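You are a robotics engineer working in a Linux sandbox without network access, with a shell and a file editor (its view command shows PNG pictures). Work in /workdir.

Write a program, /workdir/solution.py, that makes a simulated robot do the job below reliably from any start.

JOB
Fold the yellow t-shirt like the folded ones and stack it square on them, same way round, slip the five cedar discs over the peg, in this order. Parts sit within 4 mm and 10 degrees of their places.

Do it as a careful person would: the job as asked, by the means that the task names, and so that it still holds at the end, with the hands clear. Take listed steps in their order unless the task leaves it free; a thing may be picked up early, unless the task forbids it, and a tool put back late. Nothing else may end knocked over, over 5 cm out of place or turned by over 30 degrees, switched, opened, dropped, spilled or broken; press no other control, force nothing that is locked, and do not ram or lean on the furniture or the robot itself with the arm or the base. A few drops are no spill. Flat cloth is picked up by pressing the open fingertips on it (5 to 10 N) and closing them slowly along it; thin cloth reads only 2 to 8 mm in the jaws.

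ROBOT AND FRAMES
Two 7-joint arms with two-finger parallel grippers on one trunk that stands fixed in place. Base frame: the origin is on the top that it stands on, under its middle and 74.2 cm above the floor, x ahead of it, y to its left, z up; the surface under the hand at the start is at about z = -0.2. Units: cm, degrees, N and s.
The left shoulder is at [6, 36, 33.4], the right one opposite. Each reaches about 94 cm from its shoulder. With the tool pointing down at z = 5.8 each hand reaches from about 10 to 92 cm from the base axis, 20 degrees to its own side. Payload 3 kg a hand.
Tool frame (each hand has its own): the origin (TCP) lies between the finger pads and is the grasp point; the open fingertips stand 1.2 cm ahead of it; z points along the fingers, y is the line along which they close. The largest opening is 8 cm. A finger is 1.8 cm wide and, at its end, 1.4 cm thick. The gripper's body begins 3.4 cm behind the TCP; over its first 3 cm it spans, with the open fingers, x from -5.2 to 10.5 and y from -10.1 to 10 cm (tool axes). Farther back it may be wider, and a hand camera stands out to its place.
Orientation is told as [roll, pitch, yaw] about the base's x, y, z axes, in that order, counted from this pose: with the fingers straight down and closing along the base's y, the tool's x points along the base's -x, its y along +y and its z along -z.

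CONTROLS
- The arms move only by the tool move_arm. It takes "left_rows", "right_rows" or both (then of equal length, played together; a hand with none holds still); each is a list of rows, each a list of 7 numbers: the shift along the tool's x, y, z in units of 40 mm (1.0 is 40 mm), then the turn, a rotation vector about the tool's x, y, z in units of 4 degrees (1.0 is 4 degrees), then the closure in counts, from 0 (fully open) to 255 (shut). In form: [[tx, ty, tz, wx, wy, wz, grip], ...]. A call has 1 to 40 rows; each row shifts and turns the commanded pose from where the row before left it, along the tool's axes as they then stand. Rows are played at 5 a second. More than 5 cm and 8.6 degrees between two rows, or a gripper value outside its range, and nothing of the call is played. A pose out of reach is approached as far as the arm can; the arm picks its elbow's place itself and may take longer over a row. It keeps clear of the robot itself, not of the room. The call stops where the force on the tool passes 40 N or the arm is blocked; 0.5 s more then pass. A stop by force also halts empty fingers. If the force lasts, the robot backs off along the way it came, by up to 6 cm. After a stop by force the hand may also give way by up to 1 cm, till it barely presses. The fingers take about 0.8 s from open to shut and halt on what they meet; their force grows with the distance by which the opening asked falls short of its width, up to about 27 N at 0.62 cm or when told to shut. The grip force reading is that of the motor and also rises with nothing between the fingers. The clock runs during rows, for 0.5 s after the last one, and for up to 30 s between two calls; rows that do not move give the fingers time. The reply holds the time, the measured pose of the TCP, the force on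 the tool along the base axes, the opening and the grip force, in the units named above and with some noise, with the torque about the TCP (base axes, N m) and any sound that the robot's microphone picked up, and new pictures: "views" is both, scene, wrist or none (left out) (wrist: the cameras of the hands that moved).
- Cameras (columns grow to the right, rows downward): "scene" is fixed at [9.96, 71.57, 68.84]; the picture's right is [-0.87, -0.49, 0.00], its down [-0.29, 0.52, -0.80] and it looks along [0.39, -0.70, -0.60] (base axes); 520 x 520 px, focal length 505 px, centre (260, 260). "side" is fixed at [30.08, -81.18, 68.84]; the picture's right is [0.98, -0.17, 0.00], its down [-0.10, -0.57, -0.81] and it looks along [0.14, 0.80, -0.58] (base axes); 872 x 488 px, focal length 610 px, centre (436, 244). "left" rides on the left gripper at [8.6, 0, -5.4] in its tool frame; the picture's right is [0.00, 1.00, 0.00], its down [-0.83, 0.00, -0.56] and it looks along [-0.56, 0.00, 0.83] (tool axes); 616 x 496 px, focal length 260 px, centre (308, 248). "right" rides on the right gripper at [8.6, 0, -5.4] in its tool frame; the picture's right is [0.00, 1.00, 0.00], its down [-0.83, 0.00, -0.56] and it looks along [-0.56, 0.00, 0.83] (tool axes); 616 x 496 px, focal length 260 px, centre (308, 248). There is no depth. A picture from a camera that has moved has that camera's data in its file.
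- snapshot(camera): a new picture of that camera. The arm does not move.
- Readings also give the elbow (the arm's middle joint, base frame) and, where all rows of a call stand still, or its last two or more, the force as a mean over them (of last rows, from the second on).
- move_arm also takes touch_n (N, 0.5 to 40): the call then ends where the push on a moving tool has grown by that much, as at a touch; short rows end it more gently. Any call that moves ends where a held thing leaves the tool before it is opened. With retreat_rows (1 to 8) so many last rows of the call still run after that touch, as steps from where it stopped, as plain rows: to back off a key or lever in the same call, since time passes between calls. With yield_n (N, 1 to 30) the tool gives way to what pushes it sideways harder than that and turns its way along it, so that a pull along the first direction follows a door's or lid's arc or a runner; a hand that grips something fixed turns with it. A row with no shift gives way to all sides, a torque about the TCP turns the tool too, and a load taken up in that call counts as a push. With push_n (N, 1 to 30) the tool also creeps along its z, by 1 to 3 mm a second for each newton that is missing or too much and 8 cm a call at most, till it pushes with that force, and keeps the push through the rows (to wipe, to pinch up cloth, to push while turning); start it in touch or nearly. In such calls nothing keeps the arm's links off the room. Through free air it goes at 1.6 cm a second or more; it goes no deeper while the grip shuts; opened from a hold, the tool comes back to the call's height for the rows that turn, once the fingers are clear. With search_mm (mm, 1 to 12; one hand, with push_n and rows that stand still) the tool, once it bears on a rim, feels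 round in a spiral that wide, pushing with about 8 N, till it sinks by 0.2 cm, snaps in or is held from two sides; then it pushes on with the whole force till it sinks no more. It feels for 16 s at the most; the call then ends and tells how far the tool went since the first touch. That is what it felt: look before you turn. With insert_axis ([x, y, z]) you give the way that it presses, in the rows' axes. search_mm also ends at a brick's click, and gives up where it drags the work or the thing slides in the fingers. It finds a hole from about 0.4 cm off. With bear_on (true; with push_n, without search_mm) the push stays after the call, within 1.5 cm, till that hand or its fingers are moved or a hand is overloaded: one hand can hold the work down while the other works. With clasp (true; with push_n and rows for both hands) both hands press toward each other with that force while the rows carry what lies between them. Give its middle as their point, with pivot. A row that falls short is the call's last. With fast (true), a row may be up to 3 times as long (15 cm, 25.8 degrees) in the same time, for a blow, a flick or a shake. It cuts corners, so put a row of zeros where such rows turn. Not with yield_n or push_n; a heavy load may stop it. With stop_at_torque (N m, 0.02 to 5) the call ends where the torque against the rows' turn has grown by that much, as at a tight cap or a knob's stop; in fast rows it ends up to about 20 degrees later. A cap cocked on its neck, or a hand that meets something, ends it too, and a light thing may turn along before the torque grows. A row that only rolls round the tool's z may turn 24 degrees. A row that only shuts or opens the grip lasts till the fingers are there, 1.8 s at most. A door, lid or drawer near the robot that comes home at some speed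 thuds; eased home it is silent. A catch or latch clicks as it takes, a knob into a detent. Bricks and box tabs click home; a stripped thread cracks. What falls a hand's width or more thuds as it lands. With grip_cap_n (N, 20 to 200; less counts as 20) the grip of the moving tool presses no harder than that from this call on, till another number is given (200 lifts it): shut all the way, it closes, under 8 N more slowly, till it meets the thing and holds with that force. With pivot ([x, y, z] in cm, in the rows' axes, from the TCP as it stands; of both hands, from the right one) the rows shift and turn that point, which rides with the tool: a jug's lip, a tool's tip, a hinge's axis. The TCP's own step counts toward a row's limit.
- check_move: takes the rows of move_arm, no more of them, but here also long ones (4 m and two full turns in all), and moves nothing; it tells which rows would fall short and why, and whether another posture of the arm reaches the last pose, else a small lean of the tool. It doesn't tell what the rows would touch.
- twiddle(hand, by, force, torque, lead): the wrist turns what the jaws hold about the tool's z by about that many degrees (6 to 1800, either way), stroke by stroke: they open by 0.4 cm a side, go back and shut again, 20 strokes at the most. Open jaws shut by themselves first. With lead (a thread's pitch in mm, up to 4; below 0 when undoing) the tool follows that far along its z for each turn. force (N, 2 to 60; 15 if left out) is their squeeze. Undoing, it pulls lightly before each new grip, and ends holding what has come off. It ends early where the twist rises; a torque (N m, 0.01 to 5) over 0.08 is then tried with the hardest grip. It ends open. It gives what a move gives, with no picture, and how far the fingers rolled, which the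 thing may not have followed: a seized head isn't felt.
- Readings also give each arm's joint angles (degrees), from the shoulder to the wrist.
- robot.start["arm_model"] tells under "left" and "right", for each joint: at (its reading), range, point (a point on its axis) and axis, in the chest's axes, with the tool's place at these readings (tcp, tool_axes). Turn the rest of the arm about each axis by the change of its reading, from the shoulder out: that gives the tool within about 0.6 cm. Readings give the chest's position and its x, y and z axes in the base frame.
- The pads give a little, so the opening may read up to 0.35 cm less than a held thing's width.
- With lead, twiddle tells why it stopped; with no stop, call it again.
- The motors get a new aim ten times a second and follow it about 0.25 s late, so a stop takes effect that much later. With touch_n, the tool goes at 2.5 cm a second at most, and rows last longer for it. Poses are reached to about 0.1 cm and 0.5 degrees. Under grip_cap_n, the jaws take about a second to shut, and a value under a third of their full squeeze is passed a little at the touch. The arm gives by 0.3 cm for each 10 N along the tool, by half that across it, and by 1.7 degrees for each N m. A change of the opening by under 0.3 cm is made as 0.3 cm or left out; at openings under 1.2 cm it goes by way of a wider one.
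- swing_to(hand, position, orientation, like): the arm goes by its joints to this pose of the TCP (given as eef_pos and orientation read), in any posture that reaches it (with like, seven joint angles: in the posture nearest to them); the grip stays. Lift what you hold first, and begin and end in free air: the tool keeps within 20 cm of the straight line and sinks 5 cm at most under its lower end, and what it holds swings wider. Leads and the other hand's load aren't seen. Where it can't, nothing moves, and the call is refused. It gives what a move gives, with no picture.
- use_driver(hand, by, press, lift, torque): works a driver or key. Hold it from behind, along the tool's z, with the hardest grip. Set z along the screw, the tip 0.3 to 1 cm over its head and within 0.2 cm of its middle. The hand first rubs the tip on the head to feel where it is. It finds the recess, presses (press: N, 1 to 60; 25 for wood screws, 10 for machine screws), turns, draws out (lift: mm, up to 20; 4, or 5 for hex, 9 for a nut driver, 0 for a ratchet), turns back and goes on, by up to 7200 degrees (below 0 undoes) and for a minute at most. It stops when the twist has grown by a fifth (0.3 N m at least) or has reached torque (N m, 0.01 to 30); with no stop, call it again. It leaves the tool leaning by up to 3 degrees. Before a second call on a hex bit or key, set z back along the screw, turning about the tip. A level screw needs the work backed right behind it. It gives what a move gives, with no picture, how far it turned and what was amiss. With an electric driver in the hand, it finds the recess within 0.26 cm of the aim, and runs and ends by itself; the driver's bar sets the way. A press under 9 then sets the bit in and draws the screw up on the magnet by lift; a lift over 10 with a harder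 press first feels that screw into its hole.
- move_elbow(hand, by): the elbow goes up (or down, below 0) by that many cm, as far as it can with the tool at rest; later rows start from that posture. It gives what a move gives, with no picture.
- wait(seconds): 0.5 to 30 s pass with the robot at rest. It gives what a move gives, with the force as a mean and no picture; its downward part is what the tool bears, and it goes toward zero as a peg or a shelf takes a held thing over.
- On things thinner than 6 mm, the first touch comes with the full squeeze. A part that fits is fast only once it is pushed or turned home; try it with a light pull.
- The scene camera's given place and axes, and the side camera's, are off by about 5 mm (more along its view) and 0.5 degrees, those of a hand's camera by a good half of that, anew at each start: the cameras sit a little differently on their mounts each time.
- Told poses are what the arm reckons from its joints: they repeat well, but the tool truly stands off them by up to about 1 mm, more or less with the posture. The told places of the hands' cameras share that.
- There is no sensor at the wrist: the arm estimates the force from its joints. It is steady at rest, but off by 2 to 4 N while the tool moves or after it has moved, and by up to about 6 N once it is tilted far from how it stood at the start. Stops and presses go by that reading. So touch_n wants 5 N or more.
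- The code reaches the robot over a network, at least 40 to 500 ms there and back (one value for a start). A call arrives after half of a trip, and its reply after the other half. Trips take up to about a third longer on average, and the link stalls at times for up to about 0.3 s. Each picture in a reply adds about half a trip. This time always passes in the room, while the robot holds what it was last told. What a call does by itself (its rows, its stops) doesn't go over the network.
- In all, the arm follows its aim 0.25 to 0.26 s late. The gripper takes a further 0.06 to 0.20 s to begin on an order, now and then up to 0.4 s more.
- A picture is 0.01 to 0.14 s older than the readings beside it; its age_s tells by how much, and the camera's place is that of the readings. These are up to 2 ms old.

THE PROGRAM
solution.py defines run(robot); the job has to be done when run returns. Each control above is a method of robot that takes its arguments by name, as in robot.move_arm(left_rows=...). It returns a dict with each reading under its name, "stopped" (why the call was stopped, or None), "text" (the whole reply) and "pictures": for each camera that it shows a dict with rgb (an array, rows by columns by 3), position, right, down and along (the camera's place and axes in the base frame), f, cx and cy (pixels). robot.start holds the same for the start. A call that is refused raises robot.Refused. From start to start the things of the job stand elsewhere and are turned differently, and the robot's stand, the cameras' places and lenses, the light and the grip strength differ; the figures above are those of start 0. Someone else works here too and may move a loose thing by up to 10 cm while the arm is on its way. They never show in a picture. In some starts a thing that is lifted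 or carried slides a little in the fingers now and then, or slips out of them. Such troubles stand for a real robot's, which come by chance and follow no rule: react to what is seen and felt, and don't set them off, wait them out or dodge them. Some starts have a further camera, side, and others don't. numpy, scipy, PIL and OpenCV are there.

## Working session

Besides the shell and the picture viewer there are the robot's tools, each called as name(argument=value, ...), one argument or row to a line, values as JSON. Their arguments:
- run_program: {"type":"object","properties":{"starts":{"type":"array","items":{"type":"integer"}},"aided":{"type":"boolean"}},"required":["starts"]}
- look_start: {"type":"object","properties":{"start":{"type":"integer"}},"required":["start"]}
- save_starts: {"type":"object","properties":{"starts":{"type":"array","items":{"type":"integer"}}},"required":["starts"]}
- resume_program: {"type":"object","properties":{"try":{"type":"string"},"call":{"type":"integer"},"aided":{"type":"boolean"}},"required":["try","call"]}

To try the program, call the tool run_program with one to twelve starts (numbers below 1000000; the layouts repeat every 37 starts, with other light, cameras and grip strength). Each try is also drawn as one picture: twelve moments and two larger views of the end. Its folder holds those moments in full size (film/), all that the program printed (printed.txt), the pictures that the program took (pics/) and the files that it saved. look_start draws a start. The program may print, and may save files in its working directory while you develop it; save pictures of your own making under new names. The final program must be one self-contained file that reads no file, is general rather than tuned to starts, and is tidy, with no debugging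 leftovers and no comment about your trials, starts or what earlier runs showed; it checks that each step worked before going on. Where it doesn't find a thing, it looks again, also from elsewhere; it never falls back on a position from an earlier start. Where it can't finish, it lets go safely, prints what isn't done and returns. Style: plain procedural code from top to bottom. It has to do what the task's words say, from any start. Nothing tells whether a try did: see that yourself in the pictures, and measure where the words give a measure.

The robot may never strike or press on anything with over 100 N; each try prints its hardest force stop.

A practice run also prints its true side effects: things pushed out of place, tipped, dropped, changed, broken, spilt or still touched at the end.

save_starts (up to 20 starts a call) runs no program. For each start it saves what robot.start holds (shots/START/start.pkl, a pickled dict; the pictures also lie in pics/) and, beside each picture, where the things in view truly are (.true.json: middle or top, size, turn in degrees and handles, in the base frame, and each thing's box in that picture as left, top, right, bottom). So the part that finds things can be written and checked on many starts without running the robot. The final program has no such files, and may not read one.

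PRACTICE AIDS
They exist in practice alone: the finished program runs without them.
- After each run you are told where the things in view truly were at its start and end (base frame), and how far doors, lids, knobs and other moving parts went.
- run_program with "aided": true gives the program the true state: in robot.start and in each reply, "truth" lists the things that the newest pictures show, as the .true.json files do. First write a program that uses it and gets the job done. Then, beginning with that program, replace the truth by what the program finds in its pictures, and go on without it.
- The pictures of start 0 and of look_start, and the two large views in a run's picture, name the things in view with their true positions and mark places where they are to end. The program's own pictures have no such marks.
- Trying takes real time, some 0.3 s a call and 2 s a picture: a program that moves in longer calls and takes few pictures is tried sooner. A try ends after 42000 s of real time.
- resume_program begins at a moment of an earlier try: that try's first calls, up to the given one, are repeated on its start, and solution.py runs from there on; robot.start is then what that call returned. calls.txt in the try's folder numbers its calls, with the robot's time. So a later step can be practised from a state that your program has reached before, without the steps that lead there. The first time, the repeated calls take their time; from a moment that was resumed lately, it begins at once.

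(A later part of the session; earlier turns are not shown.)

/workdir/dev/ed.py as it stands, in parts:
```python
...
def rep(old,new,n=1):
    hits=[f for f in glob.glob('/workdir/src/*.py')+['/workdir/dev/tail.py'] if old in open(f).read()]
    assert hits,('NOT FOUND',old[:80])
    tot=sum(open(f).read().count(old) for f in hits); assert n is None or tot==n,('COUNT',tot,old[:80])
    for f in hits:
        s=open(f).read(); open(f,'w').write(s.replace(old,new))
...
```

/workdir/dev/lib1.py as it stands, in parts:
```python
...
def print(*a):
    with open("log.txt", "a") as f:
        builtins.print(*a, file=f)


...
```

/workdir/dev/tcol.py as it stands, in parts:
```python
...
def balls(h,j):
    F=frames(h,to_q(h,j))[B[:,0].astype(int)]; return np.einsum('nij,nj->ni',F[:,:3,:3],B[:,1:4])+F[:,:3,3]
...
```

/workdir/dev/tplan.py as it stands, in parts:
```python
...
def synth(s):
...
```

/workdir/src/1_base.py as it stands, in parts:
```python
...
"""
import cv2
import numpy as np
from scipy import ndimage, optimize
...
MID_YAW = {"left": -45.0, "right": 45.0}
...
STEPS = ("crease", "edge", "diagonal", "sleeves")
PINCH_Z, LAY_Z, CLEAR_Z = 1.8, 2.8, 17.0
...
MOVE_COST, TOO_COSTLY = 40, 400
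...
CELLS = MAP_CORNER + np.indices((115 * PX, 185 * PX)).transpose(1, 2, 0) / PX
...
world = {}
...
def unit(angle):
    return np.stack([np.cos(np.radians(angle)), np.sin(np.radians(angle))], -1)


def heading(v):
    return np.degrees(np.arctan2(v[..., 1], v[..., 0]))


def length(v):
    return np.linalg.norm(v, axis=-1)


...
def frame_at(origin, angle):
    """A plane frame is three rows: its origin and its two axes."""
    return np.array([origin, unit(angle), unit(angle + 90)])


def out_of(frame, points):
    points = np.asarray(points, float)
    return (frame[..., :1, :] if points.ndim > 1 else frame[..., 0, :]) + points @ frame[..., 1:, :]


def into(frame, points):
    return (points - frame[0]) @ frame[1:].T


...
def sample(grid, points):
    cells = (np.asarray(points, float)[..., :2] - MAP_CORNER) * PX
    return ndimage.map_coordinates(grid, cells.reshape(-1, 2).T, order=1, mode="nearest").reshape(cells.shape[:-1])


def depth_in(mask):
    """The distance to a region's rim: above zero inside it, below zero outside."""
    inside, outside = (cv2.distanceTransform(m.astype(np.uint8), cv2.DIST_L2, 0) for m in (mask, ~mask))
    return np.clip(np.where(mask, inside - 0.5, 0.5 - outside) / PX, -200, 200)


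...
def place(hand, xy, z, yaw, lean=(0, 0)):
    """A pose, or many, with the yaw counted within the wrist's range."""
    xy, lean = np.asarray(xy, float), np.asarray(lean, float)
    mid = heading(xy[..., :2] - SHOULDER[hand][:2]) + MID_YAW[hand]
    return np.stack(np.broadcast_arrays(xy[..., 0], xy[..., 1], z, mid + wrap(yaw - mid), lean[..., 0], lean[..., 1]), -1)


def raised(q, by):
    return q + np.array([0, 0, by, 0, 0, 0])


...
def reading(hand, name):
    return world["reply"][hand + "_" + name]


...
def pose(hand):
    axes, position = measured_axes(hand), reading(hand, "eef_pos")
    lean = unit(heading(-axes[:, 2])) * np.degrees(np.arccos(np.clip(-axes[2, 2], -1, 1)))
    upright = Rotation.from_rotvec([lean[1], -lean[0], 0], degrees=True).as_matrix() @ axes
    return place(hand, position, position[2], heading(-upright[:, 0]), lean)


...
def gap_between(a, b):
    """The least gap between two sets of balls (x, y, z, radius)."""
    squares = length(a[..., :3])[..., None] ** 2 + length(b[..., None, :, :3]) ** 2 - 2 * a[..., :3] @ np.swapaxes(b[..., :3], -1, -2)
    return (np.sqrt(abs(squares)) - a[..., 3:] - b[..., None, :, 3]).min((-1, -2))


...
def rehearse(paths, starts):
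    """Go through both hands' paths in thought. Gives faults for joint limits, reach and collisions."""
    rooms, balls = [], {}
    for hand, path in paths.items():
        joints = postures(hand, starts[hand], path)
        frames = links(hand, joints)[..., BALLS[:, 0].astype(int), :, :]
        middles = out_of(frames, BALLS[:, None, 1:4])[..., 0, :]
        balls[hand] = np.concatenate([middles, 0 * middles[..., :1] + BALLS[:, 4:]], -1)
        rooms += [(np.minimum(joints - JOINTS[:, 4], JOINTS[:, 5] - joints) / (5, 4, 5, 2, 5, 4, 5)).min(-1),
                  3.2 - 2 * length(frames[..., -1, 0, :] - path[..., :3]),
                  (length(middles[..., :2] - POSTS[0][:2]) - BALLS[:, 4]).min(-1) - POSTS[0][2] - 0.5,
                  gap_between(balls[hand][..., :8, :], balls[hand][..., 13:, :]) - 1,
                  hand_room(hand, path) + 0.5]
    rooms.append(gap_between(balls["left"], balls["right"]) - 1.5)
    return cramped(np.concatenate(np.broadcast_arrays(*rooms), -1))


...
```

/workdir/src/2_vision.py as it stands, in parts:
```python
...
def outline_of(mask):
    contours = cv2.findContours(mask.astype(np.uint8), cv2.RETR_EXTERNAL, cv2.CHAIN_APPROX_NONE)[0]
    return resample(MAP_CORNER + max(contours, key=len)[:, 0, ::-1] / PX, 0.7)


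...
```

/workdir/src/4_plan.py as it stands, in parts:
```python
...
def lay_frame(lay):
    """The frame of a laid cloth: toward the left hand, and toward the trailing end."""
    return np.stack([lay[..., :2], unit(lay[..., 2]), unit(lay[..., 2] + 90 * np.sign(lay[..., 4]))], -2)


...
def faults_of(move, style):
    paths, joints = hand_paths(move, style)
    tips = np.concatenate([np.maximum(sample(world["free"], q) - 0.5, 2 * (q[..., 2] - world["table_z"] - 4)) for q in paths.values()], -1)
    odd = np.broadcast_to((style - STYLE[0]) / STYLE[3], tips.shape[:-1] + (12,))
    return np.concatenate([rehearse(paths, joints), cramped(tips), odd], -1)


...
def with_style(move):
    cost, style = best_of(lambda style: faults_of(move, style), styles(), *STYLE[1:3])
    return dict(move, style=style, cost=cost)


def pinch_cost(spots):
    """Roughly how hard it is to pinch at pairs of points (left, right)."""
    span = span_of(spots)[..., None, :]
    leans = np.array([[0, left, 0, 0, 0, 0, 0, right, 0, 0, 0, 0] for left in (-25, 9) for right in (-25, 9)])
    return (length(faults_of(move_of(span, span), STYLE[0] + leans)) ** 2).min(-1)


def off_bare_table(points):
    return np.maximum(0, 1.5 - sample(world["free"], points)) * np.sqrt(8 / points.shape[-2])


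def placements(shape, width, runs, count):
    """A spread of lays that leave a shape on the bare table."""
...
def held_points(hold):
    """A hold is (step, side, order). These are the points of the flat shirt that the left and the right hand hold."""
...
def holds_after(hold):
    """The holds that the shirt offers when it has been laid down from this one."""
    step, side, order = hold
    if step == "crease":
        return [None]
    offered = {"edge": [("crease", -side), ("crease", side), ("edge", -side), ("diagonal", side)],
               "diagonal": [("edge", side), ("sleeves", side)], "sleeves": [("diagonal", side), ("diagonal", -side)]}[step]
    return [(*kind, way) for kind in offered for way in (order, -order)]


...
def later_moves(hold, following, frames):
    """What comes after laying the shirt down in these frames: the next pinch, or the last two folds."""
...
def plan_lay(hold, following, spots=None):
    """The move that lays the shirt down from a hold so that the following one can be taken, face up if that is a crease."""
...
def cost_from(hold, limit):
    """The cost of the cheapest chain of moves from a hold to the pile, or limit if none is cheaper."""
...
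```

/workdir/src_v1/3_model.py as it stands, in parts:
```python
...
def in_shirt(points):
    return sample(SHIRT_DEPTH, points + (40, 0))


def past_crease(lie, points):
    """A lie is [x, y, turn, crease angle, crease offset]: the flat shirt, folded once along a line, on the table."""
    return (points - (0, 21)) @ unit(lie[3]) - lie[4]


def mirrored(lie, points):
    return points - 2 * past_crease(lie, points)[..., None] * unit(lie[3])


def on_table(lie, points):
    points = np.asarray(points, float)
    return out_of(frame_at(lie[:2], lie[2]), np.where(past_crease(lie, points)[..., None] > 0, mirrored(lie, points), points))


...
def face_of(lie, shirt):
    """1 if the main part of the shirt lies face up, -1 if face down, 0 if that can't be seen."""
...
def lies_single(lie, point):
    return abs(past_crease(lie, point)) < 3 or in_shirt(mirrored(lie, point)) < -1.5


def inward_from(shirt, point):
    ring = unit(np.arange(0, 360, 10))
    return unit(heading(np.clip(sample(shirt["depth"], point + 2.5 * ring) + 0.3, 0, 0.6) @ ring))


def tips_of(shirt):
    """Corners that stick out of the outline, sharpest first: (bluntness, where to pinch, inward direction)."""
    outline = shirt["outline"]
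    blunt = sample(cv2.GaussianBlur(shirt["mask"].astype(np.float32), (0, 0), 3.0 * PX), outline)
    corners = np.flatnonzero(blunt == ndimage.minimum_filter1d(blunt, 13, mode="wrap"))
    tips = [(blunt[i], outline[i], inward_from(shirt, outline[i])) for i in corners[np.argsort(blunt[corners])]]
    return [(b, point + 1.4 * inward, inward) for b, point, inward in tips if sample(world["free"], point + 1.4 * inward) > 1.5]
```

```bash
cd /workdir && cat src/6_discs.py dev/tail.py dev/mk.sh dev/tplan.py dev/tcross.py dev/ed.py dev/tile.py
```

```text
# ---------------------------------------------------------------- the discs

def make_way_for(hand):
    other = HANDS[hand == "left"]
    azimuth = -100 * np.sign(MID_YAW[other])
    aside = place(other, SHOULDER[other][:2] + 34 * unit(azimuth), 36, azimuth)
    if not is_at(other, aside):
        swing(other, aside)


def locate_peg():
    """Find the peg as the right hand reckons it, from two views half a turn apart."""
    make_way_for("right")
    yaws, peg, seen = np.arange(0, 180, 15), world["peg"], []
    yaw = yaws[np.argmax(np.minimum(*[leeway("right", eye_pose("right", peg, 27, yaws + turn, 34.2)) for turn in (0, 180)]))]
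    for turn in (0, 180):
        swing("right", eye_pose("right", peg, 27, yaw + turn, 34.2))
        for _ in range(4):
            look_from({"right": eye_pose("right", peg, 27, yaw + turn, 34.2)})
            aim, peg = peg, find_peg(picture("right"), peg, 5)
            if peg is None:
                return False
            if length(peg - aim) < 0.4:
                break
        seen.append(peg)
    world["peg"] = np.mean(seen, axis=0)
    return True


def view_of(spot):
    """The right hand's picture from straight above a spot."""
    make_way_for("right")
    poses = eye_pose("right", spot, 38, heading(world["work"][1]) + np.array([0, 30, -30, 60, -60, 90, -90, 130, 180]))
    grip(["right"], [8])
    swing("right", poses[np.argmax(np.minimum(leeway("right", poses), 3))])
    return picture("right")


def loose_discs(pic, on_rim):
    for spots in [False, True] if on_rim else [False]:
        discs = [disc for disc in find_discs(pic, 2.2, spots) if length(disc - world["peg"][:2]) > 2.4
                 and length(disc - pic["position"][:2]) < 28 and sample(world["obstacles"]["pile"][0], disc) < -1]
        if discs:
            break
    return discs


def look_for_discs(everywhere):
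    """Locate the peg anew if it has moved, and find the discs that lie loose round it or farther off."""
    pic = view_of(world["peg"])
    peg = find_peg(pic, world["peg"], 12)
    if peg is not None and length(peg - world["peg_from_above"]) > 0.2:
        world["peg"] = peg
        locate_peg()
        pic = view_of(world["peg"])
        peg = find_peg(pic, world["peg"], 2)
        world["peg_from_above"] = world["peg"] if peg is None else peg
    discs = [disc + (world["peg"] - world["peg_from_above"])[:2] for disc in loose_discs(pic, everywhere)]
    around = frame_at(world["peg"][:2], heading(world["work"][1]))
    for offset in [(-5, -25), (-5, 18), (18, -24), (18, 10), (5, -50), (-16, -14)]:
        if everywhere and not discs:
            discs = loose_discs(view_of(out_of(around, offset)), True)
    return discs


def stood_off(q, by):
    """A pose shifted the way that the hand leans."""
    return q + np.r_[by * min(length(q[4:]) / 20, 1) * unit(heading(q[4:])), 0, 0, 0, 0]


def way_down(q):
    """Stops from high over a disc down to it: along the fingers, and more steeply at the end."""
    return [raised(backed(q, 13 / np.cos(np.radians(length(q[4:])))), 2.5), raised(backed(q, 1.2), 1.4), q]


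def shortfall(hand, way):
    return world["robot"].check_move(**{hand + "_rows": rows_through(hand, np.array(way))})["text"]


def plan_grasp(discs, failed):
    """A hand and a pose for picking up one of the discs, with the fingers and the hand clear of all else."""
    yaw, lean = (g.ravel() for g in np.meshgrid(np.arange(0, 360, 6), (0, 12, -12, 24, -19, -24, -28, 35, 44)))
    choices = []
    for index, disc in enumerate(discs):
        others = np.array([np.r_[other, world["table_z"] + 1.6] for other in discs if other is not disc] + [(0, 0, -50)])
        for hand in HANDS:
            poses = place(hand, disc, world["table_z"] + 1.6, yaw, lean[:, None] * unit(yaw))
            lowest = (HULL @ np.swapaxes(tool_axes(poses), -1, -2))[..., 2].min(-1) + 1.6
            crowded = np.maximum(0, DISC_RADIUS + 1 - clearance(poses, others, 5.6))
            costs = (3 * strain(leeway(hand, poses) + 0.5) + 25 * crowded ** 2 + 1000 * (lowest < 0.3)
                     + abs(lean) / 8 + 5 * (hand == "left") + 2 * index)
            for _, missed in filter(lambda grasp: grasp[0] == hand and length(grasp[1][:2] - disc) < 1.5, failed):
                costs += 15 + 60 * (length(wrap(poses[:, 3:] - missed[3:])) < 25)
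            choices += [(costs[i], hand, poses[i]) for i in np.argsort(costs)[:30] if costs[i] < 250]
    for _, hand, q in sorted(choices, key=lambda choice: choice[0]):
        make_way_for(hand)
        if "no clear posture" not in shortfall(hand, way_down(stood_off(q, 1.3))[::2]):
            return hand, q
    return None


def has_disc(hand):
    return world["gap"][hand] == 0 and reading(hand, "finger_gap") > 0.85 * DISC_HEIGHT


def come_over_disc(hand, q, top):
    """Come over a disc and look once more. Gives the pose put right (None if the disc is gone), and whether its hole shows."""
    grip([hand], [8])
    if swing(hand, way_down(q)[0]):
        pic = picture(hand)
        for on_rim in (False, True):
            for disc in find_discs(pic, top - 0.6 * on_rim, on_rim):
                if length(disc - q[:2]) < 2.4:
                    return np.r_[disc, q[2:]], not on_rim
    return None, False


def lower_to_disc(hand, q, opening):
    """Lower the fingers until they touch or are at the pose. Gives the fingertips' height over the table."""
    if go(*[{hand: stop} for stop in way_down(q)[:-1]], speed=12, gap=opening) and touch_down(hand, q):
        go({hand: raised(pose(hand), 0.1)})
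    return pose(hand)[2] - TIP - world["table_z"]


def set_disc_down(hand, spot):
    """Carry the disc to the bare spot and put it down there, level as it was picked up."""
    now = pose(hand)
    turns = np.arange(-180, 180, 15)
    poses = place(hand, spot, world["table_z"] + 3.2, now[3] + turns, length(now[4:]) * unit(heading(now[4:]) + turns))
    q = poses[np.argmin(strain(leeway(hand, poses) - 3) + abs(poses[:, 3] - now[3]) / 100)]
    go(*[{hand: stop} for stop in way_down(now)[1::-1]], speed=16)
    if has_disc(hand) and swing(hand, raised(q, 14)) and has_disc(hand):
        go({hand: q}, speed=16)
    if has_disc(hand) and touch_down(hand, raised(pose(hand), q[2] - 2.2 - pose(hand)[2])):
        go({hand: raised(pose(hand), 0.15)})
    held = has_disc(hand)
    let_go([hand], 5.6)
    return held and length(pose(hand)[:2] - spot[:2]) < 7


def fetch_disc(hand, q, spot):
    """Pick a disc up and bring it to the bare spot. Close to the robot, the fingers take it with their front edges."""
    q = come_over_disc(hand, q, 2.2)[0]
    for short in [] if q is None else np.arange(0, 1.7, 0.15):
        if "fall short" not in shortfall(hand, way_down(stood_off(q, short))):
            if lower_to_disc(hand, stood_off(q, short), 5.6) < 1.8:
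                grip([hand], [4.5, 0, 0])
            if has_disc(hand):
                return set_disc_down(hand, spot)
            let_go([hand], 5.6)
            break
    return False


def grip_centred(spot):
    """Take the disc from the bare spot, centring it in the right hand by closing twice, a quarter turn apart.

    A disc that stands on its rim is leant over instead, so that it falls flat."""
    make_way_for("right")
    q, flat = come_over_disc("right", np.r_[spot[:2], world["table_z"] + TIP + 0.2, spot[3:]], DISC_HEIGHT)
    if q is None:
        return False
    if lower_to_disc("right", q, 6.5) < 0.6:
        grip(["right"], [4.5, 4, 0, 5])
        go({"right": pose("right") - (0, 0, 0, 90, 0, 0)}, turn=80)
        grip(["right"], [4, 0, 0])
    now, width = pose("right"), reading("right", "finger_gap")
    if has_disc("right") and flat and abs(width - 2 * DISC_RADIUS) < 0.45:
        return True
    if has_disc("right") and not flat:
        lean = 33 * unit(now[3] + 90) if width < 3.4 else 42 * unit(now[3])
        go({"right": raised(now, 2.5)}, {"right": np.r_[raised(now, 1.9)[:4], lean]}, speed=8)
    let_go(["right"], width + 1.8 if has_disc("right") else 6.5)
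    return False


def slip_over_peg(spot):
    """Bring the held disc over the peg, feel it on, and let it go as far down as the hand gets."""
    peg, now = world["peg"], pose("right")
    on_top = place("right", peg, now[2] + PEG_TOP, heading(peg - SHOULDER["right"]) + 45)
    if go({"right": raised(now, PEG_TOP + 3)}, {"right": raised(on_top, 3)}, {"right": raised(on_top, 1)}):
        for feeling in ({}, {"search_mm": 4}):
            if has_disc("right") and touch_down("right", raised(on_top, -1.2)) and pose("right")[2] > on_top[2] - 0.5:
                grip(["right"], [0] * 8, push_n=7, **feeling)
        for _ in range(3):
            if has_disc("right") and -2 < pose("right")[2] - on_top[2] < -0.5:
                touch_down("right", raised(pose("right"), peg[2] - 2.7 - pose("right")[2]))
    on_peg = has_disc("right") and pose("right")[2] < on_top[2] - 1.8 and length(pose("right")[:2] - peg[:2]) < 1.5
    if has_disc("right") and not on_peg:
        set_disc_down("right", spot)
        locate_peg()
    else:
        let_go(["right"], 5.6)
    return on_peg


def thread_discs():
    """Slip the discs over the peg, one by one. True if all are on it."""
    for name, top in (("low", BOARD_TOP), ("pile", PILE_TOP + 3.5)):
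        world["obstacles"][name] = (world["obstacles"][name][0], top)
    world["peg_from_above"] = world["peg"] + (0, 0, 1)
    spot, failed, count, worked = bare_spot(world["free"]), [], 0, True
    for _ in range(3 * DISCS):
        discs = [] if worked else [disc for disc in loose_discs(view_of(spot), True) if length(disc - spot[:2]) < 12]
        discs += [disc for disc in look_for_discs(count < DISCS and not discs) if all(length(disc - seen) > 2.5 for seen in discs)]
        if not discs:
            break
        discs.sort(key=lambda disc: length(disc - spot[:2]))
        worked = length(discs[0] - spot[:2]) < 1.5
        if not worked:
            grasp = plan_grasp(discs, failed)
            worked = grasp is not None and fetch_disc(*grasp, spot)
            if grasp is not None and not worked:
                failed.append(grasp)
        worked = worked and grip_centred(spot) and slip_over_peg(spot)
        count += worked
    return count >= DISCS and not discs


# ================================================================ DEV ONLY
import os, time, pickle, builtins, traceback
START = int(os.getcwd().split("start")[-1].split("_")[0]) if "_start" in os.getcwd() else -1
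DEV = {"n": 0, "t0": time.time(), "truth": {}, "im": None}


def log(*a):
    with open("log.txt", "a") as f:
        builtins.print("[%5.1f %4d]" % (world["reply"].get("time", 0), time.time() - DEV["t0"]), *a, file=f)


def r1(v):
    return np.round(np.asarray(v, float), 1).tolist()


def after(name):
    def deco(hook):
        inner = globals().get(name)
        def outer(*a, **k):
            out = inner(*a, **k)
            try:
                hook(out, *a, **k)
            except Exception:
                log("HOOK", traceback.format_exc())
            return out
        globals()[name] = outer
    return deco


def PXL(q):
    return np.round((np.asarray(q)[..., :2] - MAP_CORNER)[..., ::-1] * PX).astype("int32")


def flush(text=None):
    if DEV["im"] is not None:
        if text:
            DEV["text"].append(text)
        c = PXL(world["work"][0] + (0, 8))
        im = cv2.getRectSubPix(DEV["im"], (470, 320), tuple(map(float, c)))[::-1, ::-1].copy()
        for i, t in enumerate(DEV["text"]):
            cv2.putText(im, t, (3, 315 - 14 * i), 0, .45, (255, 0, 0), 1)
        cv2.imwrite("o%02d.png" % DEV["n"], im)


def picture(hand):
    r = world["robot"].snapshot(camera=hand)
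    DEV["things"] = r.get("truth", [])
    for t in DEV["things"]:
        DEV["truth"][t["name"]] = t
    return r["pictures"][hand]


_swing = swing


def swing(hand, q):
    robot = world["robot"]
    class Spy:
        Refused = robot.Refused
        def __getattr__(self, n):
            return getattr(robot, n)
        def swing_to(self, **k):
            try:
                return robot.swing_to(**k)
            except robot.Refused as e:
                log("   REFUSED", r1(k["position"]), r1(k["orientation"]), str(e)[:170])
                raise
    world["robot"] = Spy()
    try:
        return _swing(hand, q)
    finally:
        world["robot"] = robot


@after("play")
def _(out, rows, **k):
    r = world["reply"]
    extra = [l.replace("out of reach, approached as far as the arm can", "short").split("; the commanded")[0][:150] for l in r["text"].split("\n") if not l.startswith(("left_", "right_", "chest", "time")) and "so far" not in l[:40] and "changed by as much as was asked" not in l and "joints allow a turn" not in l]
    if extra:
        log("   remark:", extra, [reading(h, "finger_gap") for h in HANDS], [np.round(reading(h, "joint angles")).astype(int).tolist() for h in HANDS if h + " hand out" in r["text"]])


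@after("go")
def _(out, *stops, **k):
    if not out and "touch_n" not in k:
        log("   GO FAILED", {h: (r1(q), r1(pose(h)), r1(leeway(h, q)), r1(reading(h, "elbow"))) for h, q in stops[-1].items()})
    if "touch_n" in k and len(stops[0]) == 2:
        log("   stretched to %.1f of %.1f" % (length(pose("left")[:2] - pose("right")[:2]), length(stops[-1]["left"][:2] - stops[-1]["right"][:2])), [reading(h, "ft_force") for h in HANDS])


@after("pinch")
def _(out, stop, *a, **k):
    log("   pinch", out, [(h, reading(h, "finger_gap"), reading(h, "finger_force"), r1(pose(h)[2] - world["table_z"])) for h in stop])


@after("survey")
def _(out):
    log("survey", out, "z %.2f" % world["table_z"], r1(world["pile"]["frame"][0]), r1(heading(world["pile"]["frame"][1])), r1(world["pile"]["size"]), "work", r1(world["work"][0]), r1(heading(world["work"][1])), {k: DEV["truth"].get("folded green t-shirt", {}).get(k) for k in ("centre", "yaw")}, DEV["truth"].get("washing board", {}).get("foot_top_z"))
    pickle.dump({k: v for k, v in world.items() if k not in ("robot", "reply")}, open("world.pkl", "wb"))


@after("find_shirt")
def _(out, pic, *a):
    if out:
        DEV["n"] += 1
        im = np.clip(out["rgb"][..., ::-1], 0, 255).astype("uint8").copy()
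        im[abs(world["free"]) < .11] = (0, 255, 0)
        cv2.polylines(im, [PXL(out["outline"])], True, (0, 0, 0), 1)
        t = DEV["truth"].get("yellow t-shirt")
        if t:
            for p, c in zip(t["own_corners"] + [t["neck"]], [(0, 0, 255)] * 2 + [(0, 160, 0)] * 2 + [(0, 0, 0)]):
                cv2.circle(im, tuple(map(int, PXL(p))), 3, c, -1)
        DEV.update(im=im, text=[])
        pickle.dump((pic, t), open("o%02d.pkl" % DEV["n"], "wb"))
        log("look o%02d area %d" % (DEV["n"], area(out["mask"])), "whole" if out["whole"] else "CUT", t and (t["lies_open"], r1(t["top_z"] - world["table_z"])))
        flush()


@after("fit_shirt")
def _(out, shirt):
    if out[1] is not None:
        cv2.polylines(DEV["im"], [PXL(on_table(out[1], resample(SHIRT, .5)))], True, (255, 0, 0), 1)
        flush("e %.2f face %d" % (out[0], face_of(out[1], shirt)))


def show_hold(out, *a):
    if out:
        for p in out["spots"]:
            cv2.circle(DEV["im"], tuple(map(int, PXL(p))), 6, (255, 0, 255), 2)
        L = out["lay"]
        cv2.polylines(DEV["im"], [PXL(out_of(L["frame"], [(L["width"] / 2, L["run"]), (L["width"] / 2, 0), (-L["width"] / 2, 0)]))], False, (255, 255, 255), 1)
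        text = "%s cost %.0f lay %.0f run %.0f/%.0f" % (out["step"], out["cost"], L["cost"], L["run"], L["drop"])
        flush(text)
        log("  ", text)


after("best_hold")(show_hold)
after("hold_by_tips")(show_hold)
for _n in ("give_up_hold", "trail_out", "fold_second_side", "stack_on_pile"):
    after(_n)(lambda out, *a, _n=_n: log("  ", _n, out))
after("locate_peg")(lambda out: log("locate_peg", out, np.round(world["peg"], 2).tolist(), {k: DEV["truth"].get("washing board", {}).get(k) for k in ("centre", "yaw", "foot_top_z")}))
after("find_peg")(lambda out, *a: log("   find_peg", out if out is None else np.round(out, 2).tolist()))


@after("find_discs")
def _(out, pic, *a):
    T = [t["centre"][:2] for t in DEV.get("things", []) if t["name"] == "cedar disc"]
    log("   discs", r1(out), "err", T and r1([length(np.array(T) - d).min() for d in out]))


after("plan_grasp")(lambda out, *a: log("plan_grasp", out and (out[0], r1(out[1]), r1(leeway(*out))), DEV.pop("short", ""), DEV.pop("why", "")))
after("touch_down")(lambda out, h, by: log("   touch", out, "z %.2f" % (pose(h)[2] - world["table_z"]), np.round(pose(h)[:2], 2).tolist(), reading(h, "ft_force"), reading(h, "finger_gap")))
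after("swing")(lambda out, h, q: out or log("   SWING FAILED", h, r1(q), r1(leeway(h, q)), world["reply"]["stopped"]))
after("shortfall")(lambda out, h, way: "fall short" in out and DEV.update(short=DEV.get("short", 0) + 1, why=out[:200]))
after("lower_to_disc")(lambda out, h, *a: log("   lower %.2f" % out, a[1], r1(pose(h)), DEV.pop("short", ""), DEV.pop("why", "")))
for _n in ("fetch_disc", "grip_centred", "slip_over_peg", "thread_discs"):
    after(_n)(lambda out, *a, _n=_n: log("  ", _n, out, [reading(h, "finger_gap") for h in HANDS]))


@after("fault_on_pile")
def _(out):
    s, pile = out[0], world["pile"]["frame"]
    f, size = box_of(s["outline"], heading(pile[1]))
    t = DEV["truth"].get("yellow t-shirt")
    log("FINAL fault %.1f" % out[1], "at", r1(into(pile, f[0])), r1(wrap(heading(f[1]) - heading(pile[1]))), "size", r1(size), "fill %.2f" % (area(s["mask"]) / size.prod()), t and {k: t[k] for k in ("size", "top_z") if k in t}, t and r1(into(pile, np.array(t["own_corners"] + [t["neck"]])[:, :2])))
    DEV["f"] = DEV.get("f", 0) + 1
    pic = pickle.load(open("o%02d.pkl" % DEV["n"], "rb"))[0]
    g = out_of(pile, np.stack(np.meshgrid(np.arange(17, -17, -.1), np.arange(15, -15, -.1), indexing="ij"), -1))
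    im = np.clip(seen_at(pic, np.dstack([g, np.full(g.shape[:2], world["table_z"] + 6)]))[0], 0, 255).astype("uint8")[..., ::-1].copy()
    cv2.rectangle(im, (150 - 94, 170 - 114), (150 + 94, 170 + 114), (255, 0, 0), 1)
    tiles = [im]
    for cam in ("scene", "side"):
        if cam in world["robot"].start["pictures"]:
            p = picture(cam)
            d = np.r_[pile[0], 5] - p["position"]; z = d @ p["along"]
            w = int(p["f"] * 36 / z)
            tiles.append(cv2.resize(cv2.getRectSubPix(np.ascontiguousarray(p["rgb"][..., ::-1]), (w, w), (float(p["cx"] + p["f"] * (d @ p["right"]) / z), float(p["cy"] + p["f"] * (d @ p["down"]) / z))), (340, 340), interpolation=cv2.INTER_CUBIC))
    cv2.imwrite("final%d.png" % DEV["f"], np.hstack(tiles))
#!/bin/sh
# usage: mk.sh [extra files]   (dev build);  mk.sh final
cd /workdir
if [ "$1" = final ]; then cat src/*.py > solution.py; else cat src/*.py dev/tail.py "$@" > solution.py; fi
python3 -c "import ast;ast.parse(open('solution.py').read())" && wc -l solution.py
# offline: synthetic world for each layout
import os; os.environ['OPENBLAS_NUM_THREADS']=os.environ['OMP_NUM_THREADS']='1'
import sys,glob,time,pickle
exec(''.join(open(f).read() for f in sorted(glob.glob('/workdir/src/*.py'))))
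LAY=pickle.load(open('/workdir/dev/lay.pkl','rb'))
def synth(s):
    wb=LAY[s]['washing board']; T=frame_at(wb['centre'][:2],wb['yaw']-90); c=into(T,CELLS)
    box=lambda x0,x1,y0,y1:(c[...,0]>x0)&(c[...,0]<x1)&(c[...,1]>y0)&(c[...,1]<y1)
    things=box(-17.5,17.5,-12.5,11.5)|box(-27,-19.5,-23,11)|box(0,21,16,38); stack=box(-8,16.3,-10.6,9.6)
    bare=~things
    for x,y,radius,foot,top in POSTS: bare &= (CELLS[..., 0] > x + min(radius, 9)) | (abs(CELLS[..., 1] - y) > radius)
    on=np.minimum(21.5-c[...,0],c[...,1]+73)
    world.update(table_z=-.4,on_table=on,bare=depth_in(bare),free=np.minimum(on,depth_in(bare)),obstacles=dict(low=(depth_in(things),3.),pile=(depth_in(stack),5.)),work=frame_at(out_of(T,(1.5,-41.5)),wb['yaw']-90),pile=dict(frame=frame_at(out_of(T,(4.2,-.5)),wb['yaw']-89),size=np.array([22,18.5])),peg=np.r_[out_of(T,(-14.4,0)),9.2],lay_costs={})
    return T
if __name__=='__main__':
  for s in map(int,sys.argv[1:]):
    T=synth(s); t=time.time(); out=[]
    for order in (1,-1):
      for side in (1,-1):
        p=plan_lay(('crease',side,order),None)
        out.append('%s%+d %4d %s'%('LR'[order<0],side,min(p['cost'],9999),p['lay'][[0,1,2,4]].round().astype(int)))
    print(s,T[0].round(),round(heading(T[1])),' | '.join(out),'%.0fs'%(time.time()-t),flush=True)
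exec(open('/workdir/dev/tplan.py').read().split("if __name__")[0])
KINDS=['Llim','Lreach','Lpole','Lself','Lhand','Rlim','Rreach','Rpole','Rself','Rhand','arms','Ltip','Rtip']
def why(m):
    f=faults_of(m,m['style'])[:-12].reshape(13,-1); r=3-np.sqrt(2*f)
    return ' '.join('%s%.1f@%d'%(k,x.min(),x.argmin()) for k,x in zip(KINDS,r) if x.min()<1.6)
if __name__=='__main__':
  s=int(sys.argv[1]); T=synth(s)
  for c in eval(sys.argv[2]):
    for line in (0,20,40,140,160,180):
        t=time.time(); sp=np.array(c)+np.outer([5.4,-5.4],unit(line)); m=with_style(pile_move(sp))
        print(s,c,line,'%5d'%m['cost'],m['style'].round().astype(int).tolist(),why(m),'%.1fs'%(time.time()-t),flush=True)
import glob
def rep(old,new,n=1):
    hits=[f for f in glob.glob('/workdir/src/*.py')+['/workdir/dev/tail.py'] if old in open(f).read()]
    assert hits,('NOT FOUND',old[:80])
    tot=sum(open(f).read().count(old) for f in hits); assert n is None or tot==n,('COUNT',tot,old[:80])
    for f in hits:
        s=open(f).read(); open(f,'w').write(s.replace(old,new))
def fn(name,new):
    "replace a whole top-level function"
    for f in glob.glob('/workdir/src/*.py'):
        s=open(f).read(); i=s.find('\ndef %s('%name)
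        if i>=0:
            j=s.find('\n\n\n',i+1); j=len(s)-1 if j<0 else j
            open(f,'w').write(s[:i+1]+new.strip('\n')+s[j:] if new else s[:i-2]+s[j:]); return
    raise Exception('no fn '+name)
import sys,cv2,numpy as np
# usage: tile.py out cols width files...
out,cols,w=sys.argv[1],int(sys.argv[2]),int(sys.argv[3])
ims=[]
for f in sys.argv[4:]:
    crop=None
    if '@' in f: f,c=f.split('@'); crop=list(map(int,c.split(',')))
    im=cv2.imread(f)
    if crop: im=im[crop[1]:crop[3],crop[0]:crop[2]]
    im=cv2.resize(im,(w,int(im.shape[0]*w/im.shape[1])),interpolation=cv2.INTER_CUBIC if w>im.shape[1] else cv2.INTER_AREA)
    p=f.split('/'); cv2.putText(im,(p[1] if len(p)>2 else '')+' '+p[-1][:-4],(3,14),0,0.45,(255,0,255),1)
    ims.append(im)
rows=[]
for i in range(0,len(ims),cols):
    r=ims[i:i+cols]; h=max(x.shape[0] for x in r)
    r=[np.pad(x,((0,h-x.shape[0]),(0,0),(0,0))) for x in r]
    r=np.hstack(r); rows.append(np.pad(r,((0,0),(0,min(cols,len(ims))*w-r.shape[1]),(0,0))))
cv2.imwrite('view/'+out+'.jpg',np.vstack(rows),[1,92])
```

```bash
cd /workdir && cat >> src/4_plan.py <<'EOF'


def best_move(offers):
    """The first move of the cheapest chain to the pile. An offer is a cost, a hold and where to pinch for it."""
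    best, limit = None, TOO_COSTLY
    offers = [(cost + pinch_cost(spots) / 3, cost, hold, spots) for cost, hold, spots in offers]
    for least, cost, hold, spots in sorted(offers, key=lambda offer: offer[0] + MOVE_COST * STEPS.index(offer[2][0])):
        for following in holds_after(hold):
            rest = cost_from(following, limit - least - 5)
            if rest < limit - least - 5:
                move = plan_lay(hold, following, spots)
                if cost + move["cost"] + rest < limit:
                    best, limit = dict(move, hold=hold), cost + move["cost"] + rest
    return best


def pinch_spot(shirt, lie, point, inward=None):
    """Where to pinch a point of the shirt's rim, and how far the outline misses it there."""
    ring = unit(np.arange(0, 360, 10))
    if inward is None:
        inward = unit(heading((in_shirt(point + 2.5 * ring) > 0) @ ring))
        expected, within = on_table(lie, [point, point + inward])
        found = shirt["outline"][np.argmin(length(shirt["outline"] - (expected + 4 * (expected - within))))]
        return np.r_[found + 1.5 * inward_from(shirt, found), length(found - expected)]
    steps = np.arange(-4, 8, 0.2)
    line = on_table(lie, point + steps[:, None] * inward)
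    first = np.argmax(sample(shirt["depth"], line) > 1.2)
    return np.r_[line[first], abs(steps[first])]


def crease_spots(shirt, lie, ends):
    return np.array([pinch_spot(shirt, lie, end, unit(heading(ends.mean(0) - end))) for end in ends])


def holds_on(shirt, lie):
    """The holds that the shirt offers in this lie."""
    face, offers = face_of(lie, shirt), []
    for step, side, order in itertools.product(STEPS, (1, -1), (1, -1)):
        held = held_points((step, side, order))
        if step == "crease" and (face != 1 or past_crease(lie, held).max() > -3) or step == "sleeves" and side < 0:
            continue
        spots = crease_spots(shirt, lie, held) if step == "crease" else np.array([pinch_spot(shirt, lie, point) for point in held])
        if spots[:, 2].max() < 3.9 and all(lies_single(lie, point) for point in held):
            cost = 4 * sum(np.maximum(0, spots[:, 2] - 1) ** 2)
            offers += [(cost, (step, side * up, order), spots[:, :2]) for up in ([face] if face else [1, -1])]
    return offers


def holds_by_tips(shirt):
    """Where the shirt's lie isn't known, two far-apart corners are taken to be the ends of its sleeves."""
    pairs = [(60 * (blunt_a + blunt_b) + 50 - length(a - b), np.array([a, b]))
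             for (blunt_a, a, _), (blunt_b, b, _) in itertools.permutations(tips_of(shirt)[:6], 2) if length(a - b) > 33]
    pairs.sort(key=lambda found: found[0] + pinch_cost(found[1]))
    return [(cost, ("sleeves", 1, 1), spots) for cost, spots in pairs[:2]]


def plan_trail(hand):
    """Stops along which one hand trails the hanging shirt out, so that both its ends can be pinched."""
    shape = np.array([[-24, 0], [-10, 5], [-10, -5], [5, 9], [5, -9], [22, 6], [22, -6]]) * np.sign(MID_YAW[hand])
    lays = placements(shape, 0, [48, 48, 40, 30, 15], 500)
    frames, run, yaw = lay_frame(lays), lays[:, 4:], lays[:, 2] + 180 * (hand == "left")
    lifted = raised(pose(hand), max(0, world["table_z"] + 30 - pose(hand)[2]))
    high, low = (place(hand, frames[:, 0] + along * unit(yaw), world["table_z"] + height, yaw, -10 * unit(yaw))
                 for along, height in ((run - 22, 53), (-22, LAY_Z)))
    paths = np.hstack([np.linspace(lifted, high, 6, axis=1), np.linspace(high, low, 5, axis=1)])
    faults = rehearse({hand: paths}, {hand: np.array(reading(hand, "joint angles"))})
    costs = length(np.hstack([faults, off_bare_table(out_of(frames, shape)), np.sqrt(2 * (48 - run))])) ** 2
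    costs += sum(pinch_cost(out_of(frames, [(22, aside), (-22, aside)])) for aside in (-5, 5)) / 2
    return [{hand: q} for q in paths[np.argmin(costs), [0, 5, -1]]]
EOF
python3 - <<'EOF'
import sys; sys.path.insert(0,'dev')
from ed import *
rep("import cv2\nimport numpy","import itertools\n\nimport cv2\nimport numpy")
rep('''    rooms.append(gap_between(balls["left"], balls["right"]) - 1.5)
''','''    if len(balls) == 2:
        rooms.append(gap_between(*balls.values()) - 1.5)
''')
rep('''"""Go through both hands' paths in thought.''','''"""Go through the hands' paths in thought.''')
rep('''[("edge", side), ("sleeves", side)]''','''[("edge", side), ("sleeves", 1)]''')
EOF
cat > dev/tchain.py <<'EOF'
# ideal chain simulation
exec(open('/workdir/dev/tplan.py').read().split("if __name__")[0])
KINDS=['Llim','Lreach','Lpole','Lself','Lhand','Rlim','Rreach','Rpole','Rself','Rhand','arms','Ltip','Rtip']
def why(m):
    f=faults_of(m,m['style'])[:-12].reshape(13,-1); r=np.where(f<.85,3-2*f,(4.75-f)/3)
    return ' '.join('%s%.1f@%d'%(k,x.min(),x.argmin()) for k,x in zip(KINDS,r) if x.min()<1.0)
def laid(move,hold):
    fr=lay_frame(move['lay']); held=held_points(hold)
    F=frame_at(held.mean(0),heading(held[0]-held[1])); sg=np.sign(into(F,np.array([0,19.]))[1])
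    face=sg*np.sign(move['lay'][4]); h=held*(face,1)
    turn=heading(fr[1])-heading(h[0]-h[1]); origin=out_of(frame_at(out_of(fr,(0,-1)),turn),-h.mean(0))
    n=-np.sign(move['lay'][4])*unit(heading(h[0]-h[1])+90)
    lie=np.r_[origin,turn,heading(n),(h.mean(0)-(0,21))@n+(1.5 if hold[0]!='crease' else 0)]
    c=into(frame_at(lie[:2],lie[2]),CELLS); mask=(np.maximum(in_shirt(c),in_shirt(mirrored(lie,c)))>0)&(past_crease(lie,c)<0)
    return dict(mask=mask,depth=depth_in(mask),outline=outline_of(mask),dot=None),lie,int(face)
if __name__=='__main__':
  for s in map(int,sys.argv[1:]):
    T=synth(s); t=time.time()
    sp=out_of(world['work'],[(0,22),(0,-22)])
    m0=best_move([(0,('sleeves',1,1),sp)])
    print('== %d'%s,T[0].round(),round(heading(T[1])),'sleeves %d'%m0['cost'],m0['lay'][[0,1,2,4]].round().astype(int),why(m0),'%.0fs %d plans'%(time.time()-t,len(world['lay_costs'])))
    for order in (1,-1):
        m,hold,out=m0,('sleeves',1,order),[]
        for k in range(7):
            shirt,lie,face=laid(m,hold); face_of=lambda *a:face
            m=best_move(holds_on(shirt,lie))
            if m is None: out.append('NONE'); break
            hold=m['hold']; out.append('%s%+d%s %d (%d>%d%s) %s'%(hold[0][:4],hold[1],'LR'[hold[2]<0],m['cost'],m['start'][2],m['lay'][2],'oi'[int(m['lay'][4]<0)],why(m)))
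            if hold[0]=='crease':
                for mm in later_moves(hold,None,lay_frame(m['lay'])):
                    mm=with_style(mm); out.append('%d %s'%(mm['cost'],why(mm)))
                break
        print('   ','| '.join(out),'%.0fs'%(time.time()-t),flush=True)
EOF
(timeout 560 python3 dev/tchain.py 0 29 > /tmp/a.txt 2>&1 &  timeout 560 python3 dev/tchain.py 14 6 > /tmp/b.txt 2>&1; wait); cat /tmp/a.txt /tmp/b.txt
```

```text
== 0 [51. 22.] 6 sleeves 4 [ 42 -28 133 -28]  1s 3 plans
    diag-1R 5 (97>131i) | edge-1R 0 (182>112o) | crea+1R 5 (116>73i) | 0 | 1  10s
    diag+1R 5 (97>131i) | edge+1R 0 (182>126i) | crea+1R 6 (122>74i) | 0 | 3  19s
Traceback (most recent call last):
  File "/workdir/dev/tchain.py", line 21, in <module>
    print('== %d'%s,T[0].round(),round(heading(T[1])),'sleeves %d'%m0['cost'],m0['lay'][[0,1,2,4]].round().astype(int),why(m0),'%.0fs %d plans'%(time.time()-t,len(world['lay_costs'])))
                                                                   ~~^^^^^^^^
TypeError: 'NoneType' object is not subscriptable
== 14 [36. -5.] -14 sleeves 1 [ 17 -41  80 -33]  52s 23 plans
    diag-1R 1 (43>82i) | edge-1R 43 (132>76o) | crea-1R 40 (80>75o) | 2 | 14 arms0.5@4 69s
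    diag+1R 1 (43>91i) | edge+1R 60 (142>82i) Llim0.9@8 Rlim0.0@14 arms1.0@2| crea-1R 37 (78>75o) | 2 | 13 arms0.7@4 82s
== 6 [37.  1.] -4 sleeves 1 [ 24 -41  94 -33]  43s 21 plans
    diag-1R 0 (58>104i) | edge-1R 9 (154>84o) | crea-1R 23 (88>85o) | 1 | 17 arms0.3@4 58s
    diag+1R 0 (58>94i) | edge+1R 3 (145>90i) | crea-1R 23 (86>85o) | 2 | 18 arms0.3@4 67s
```

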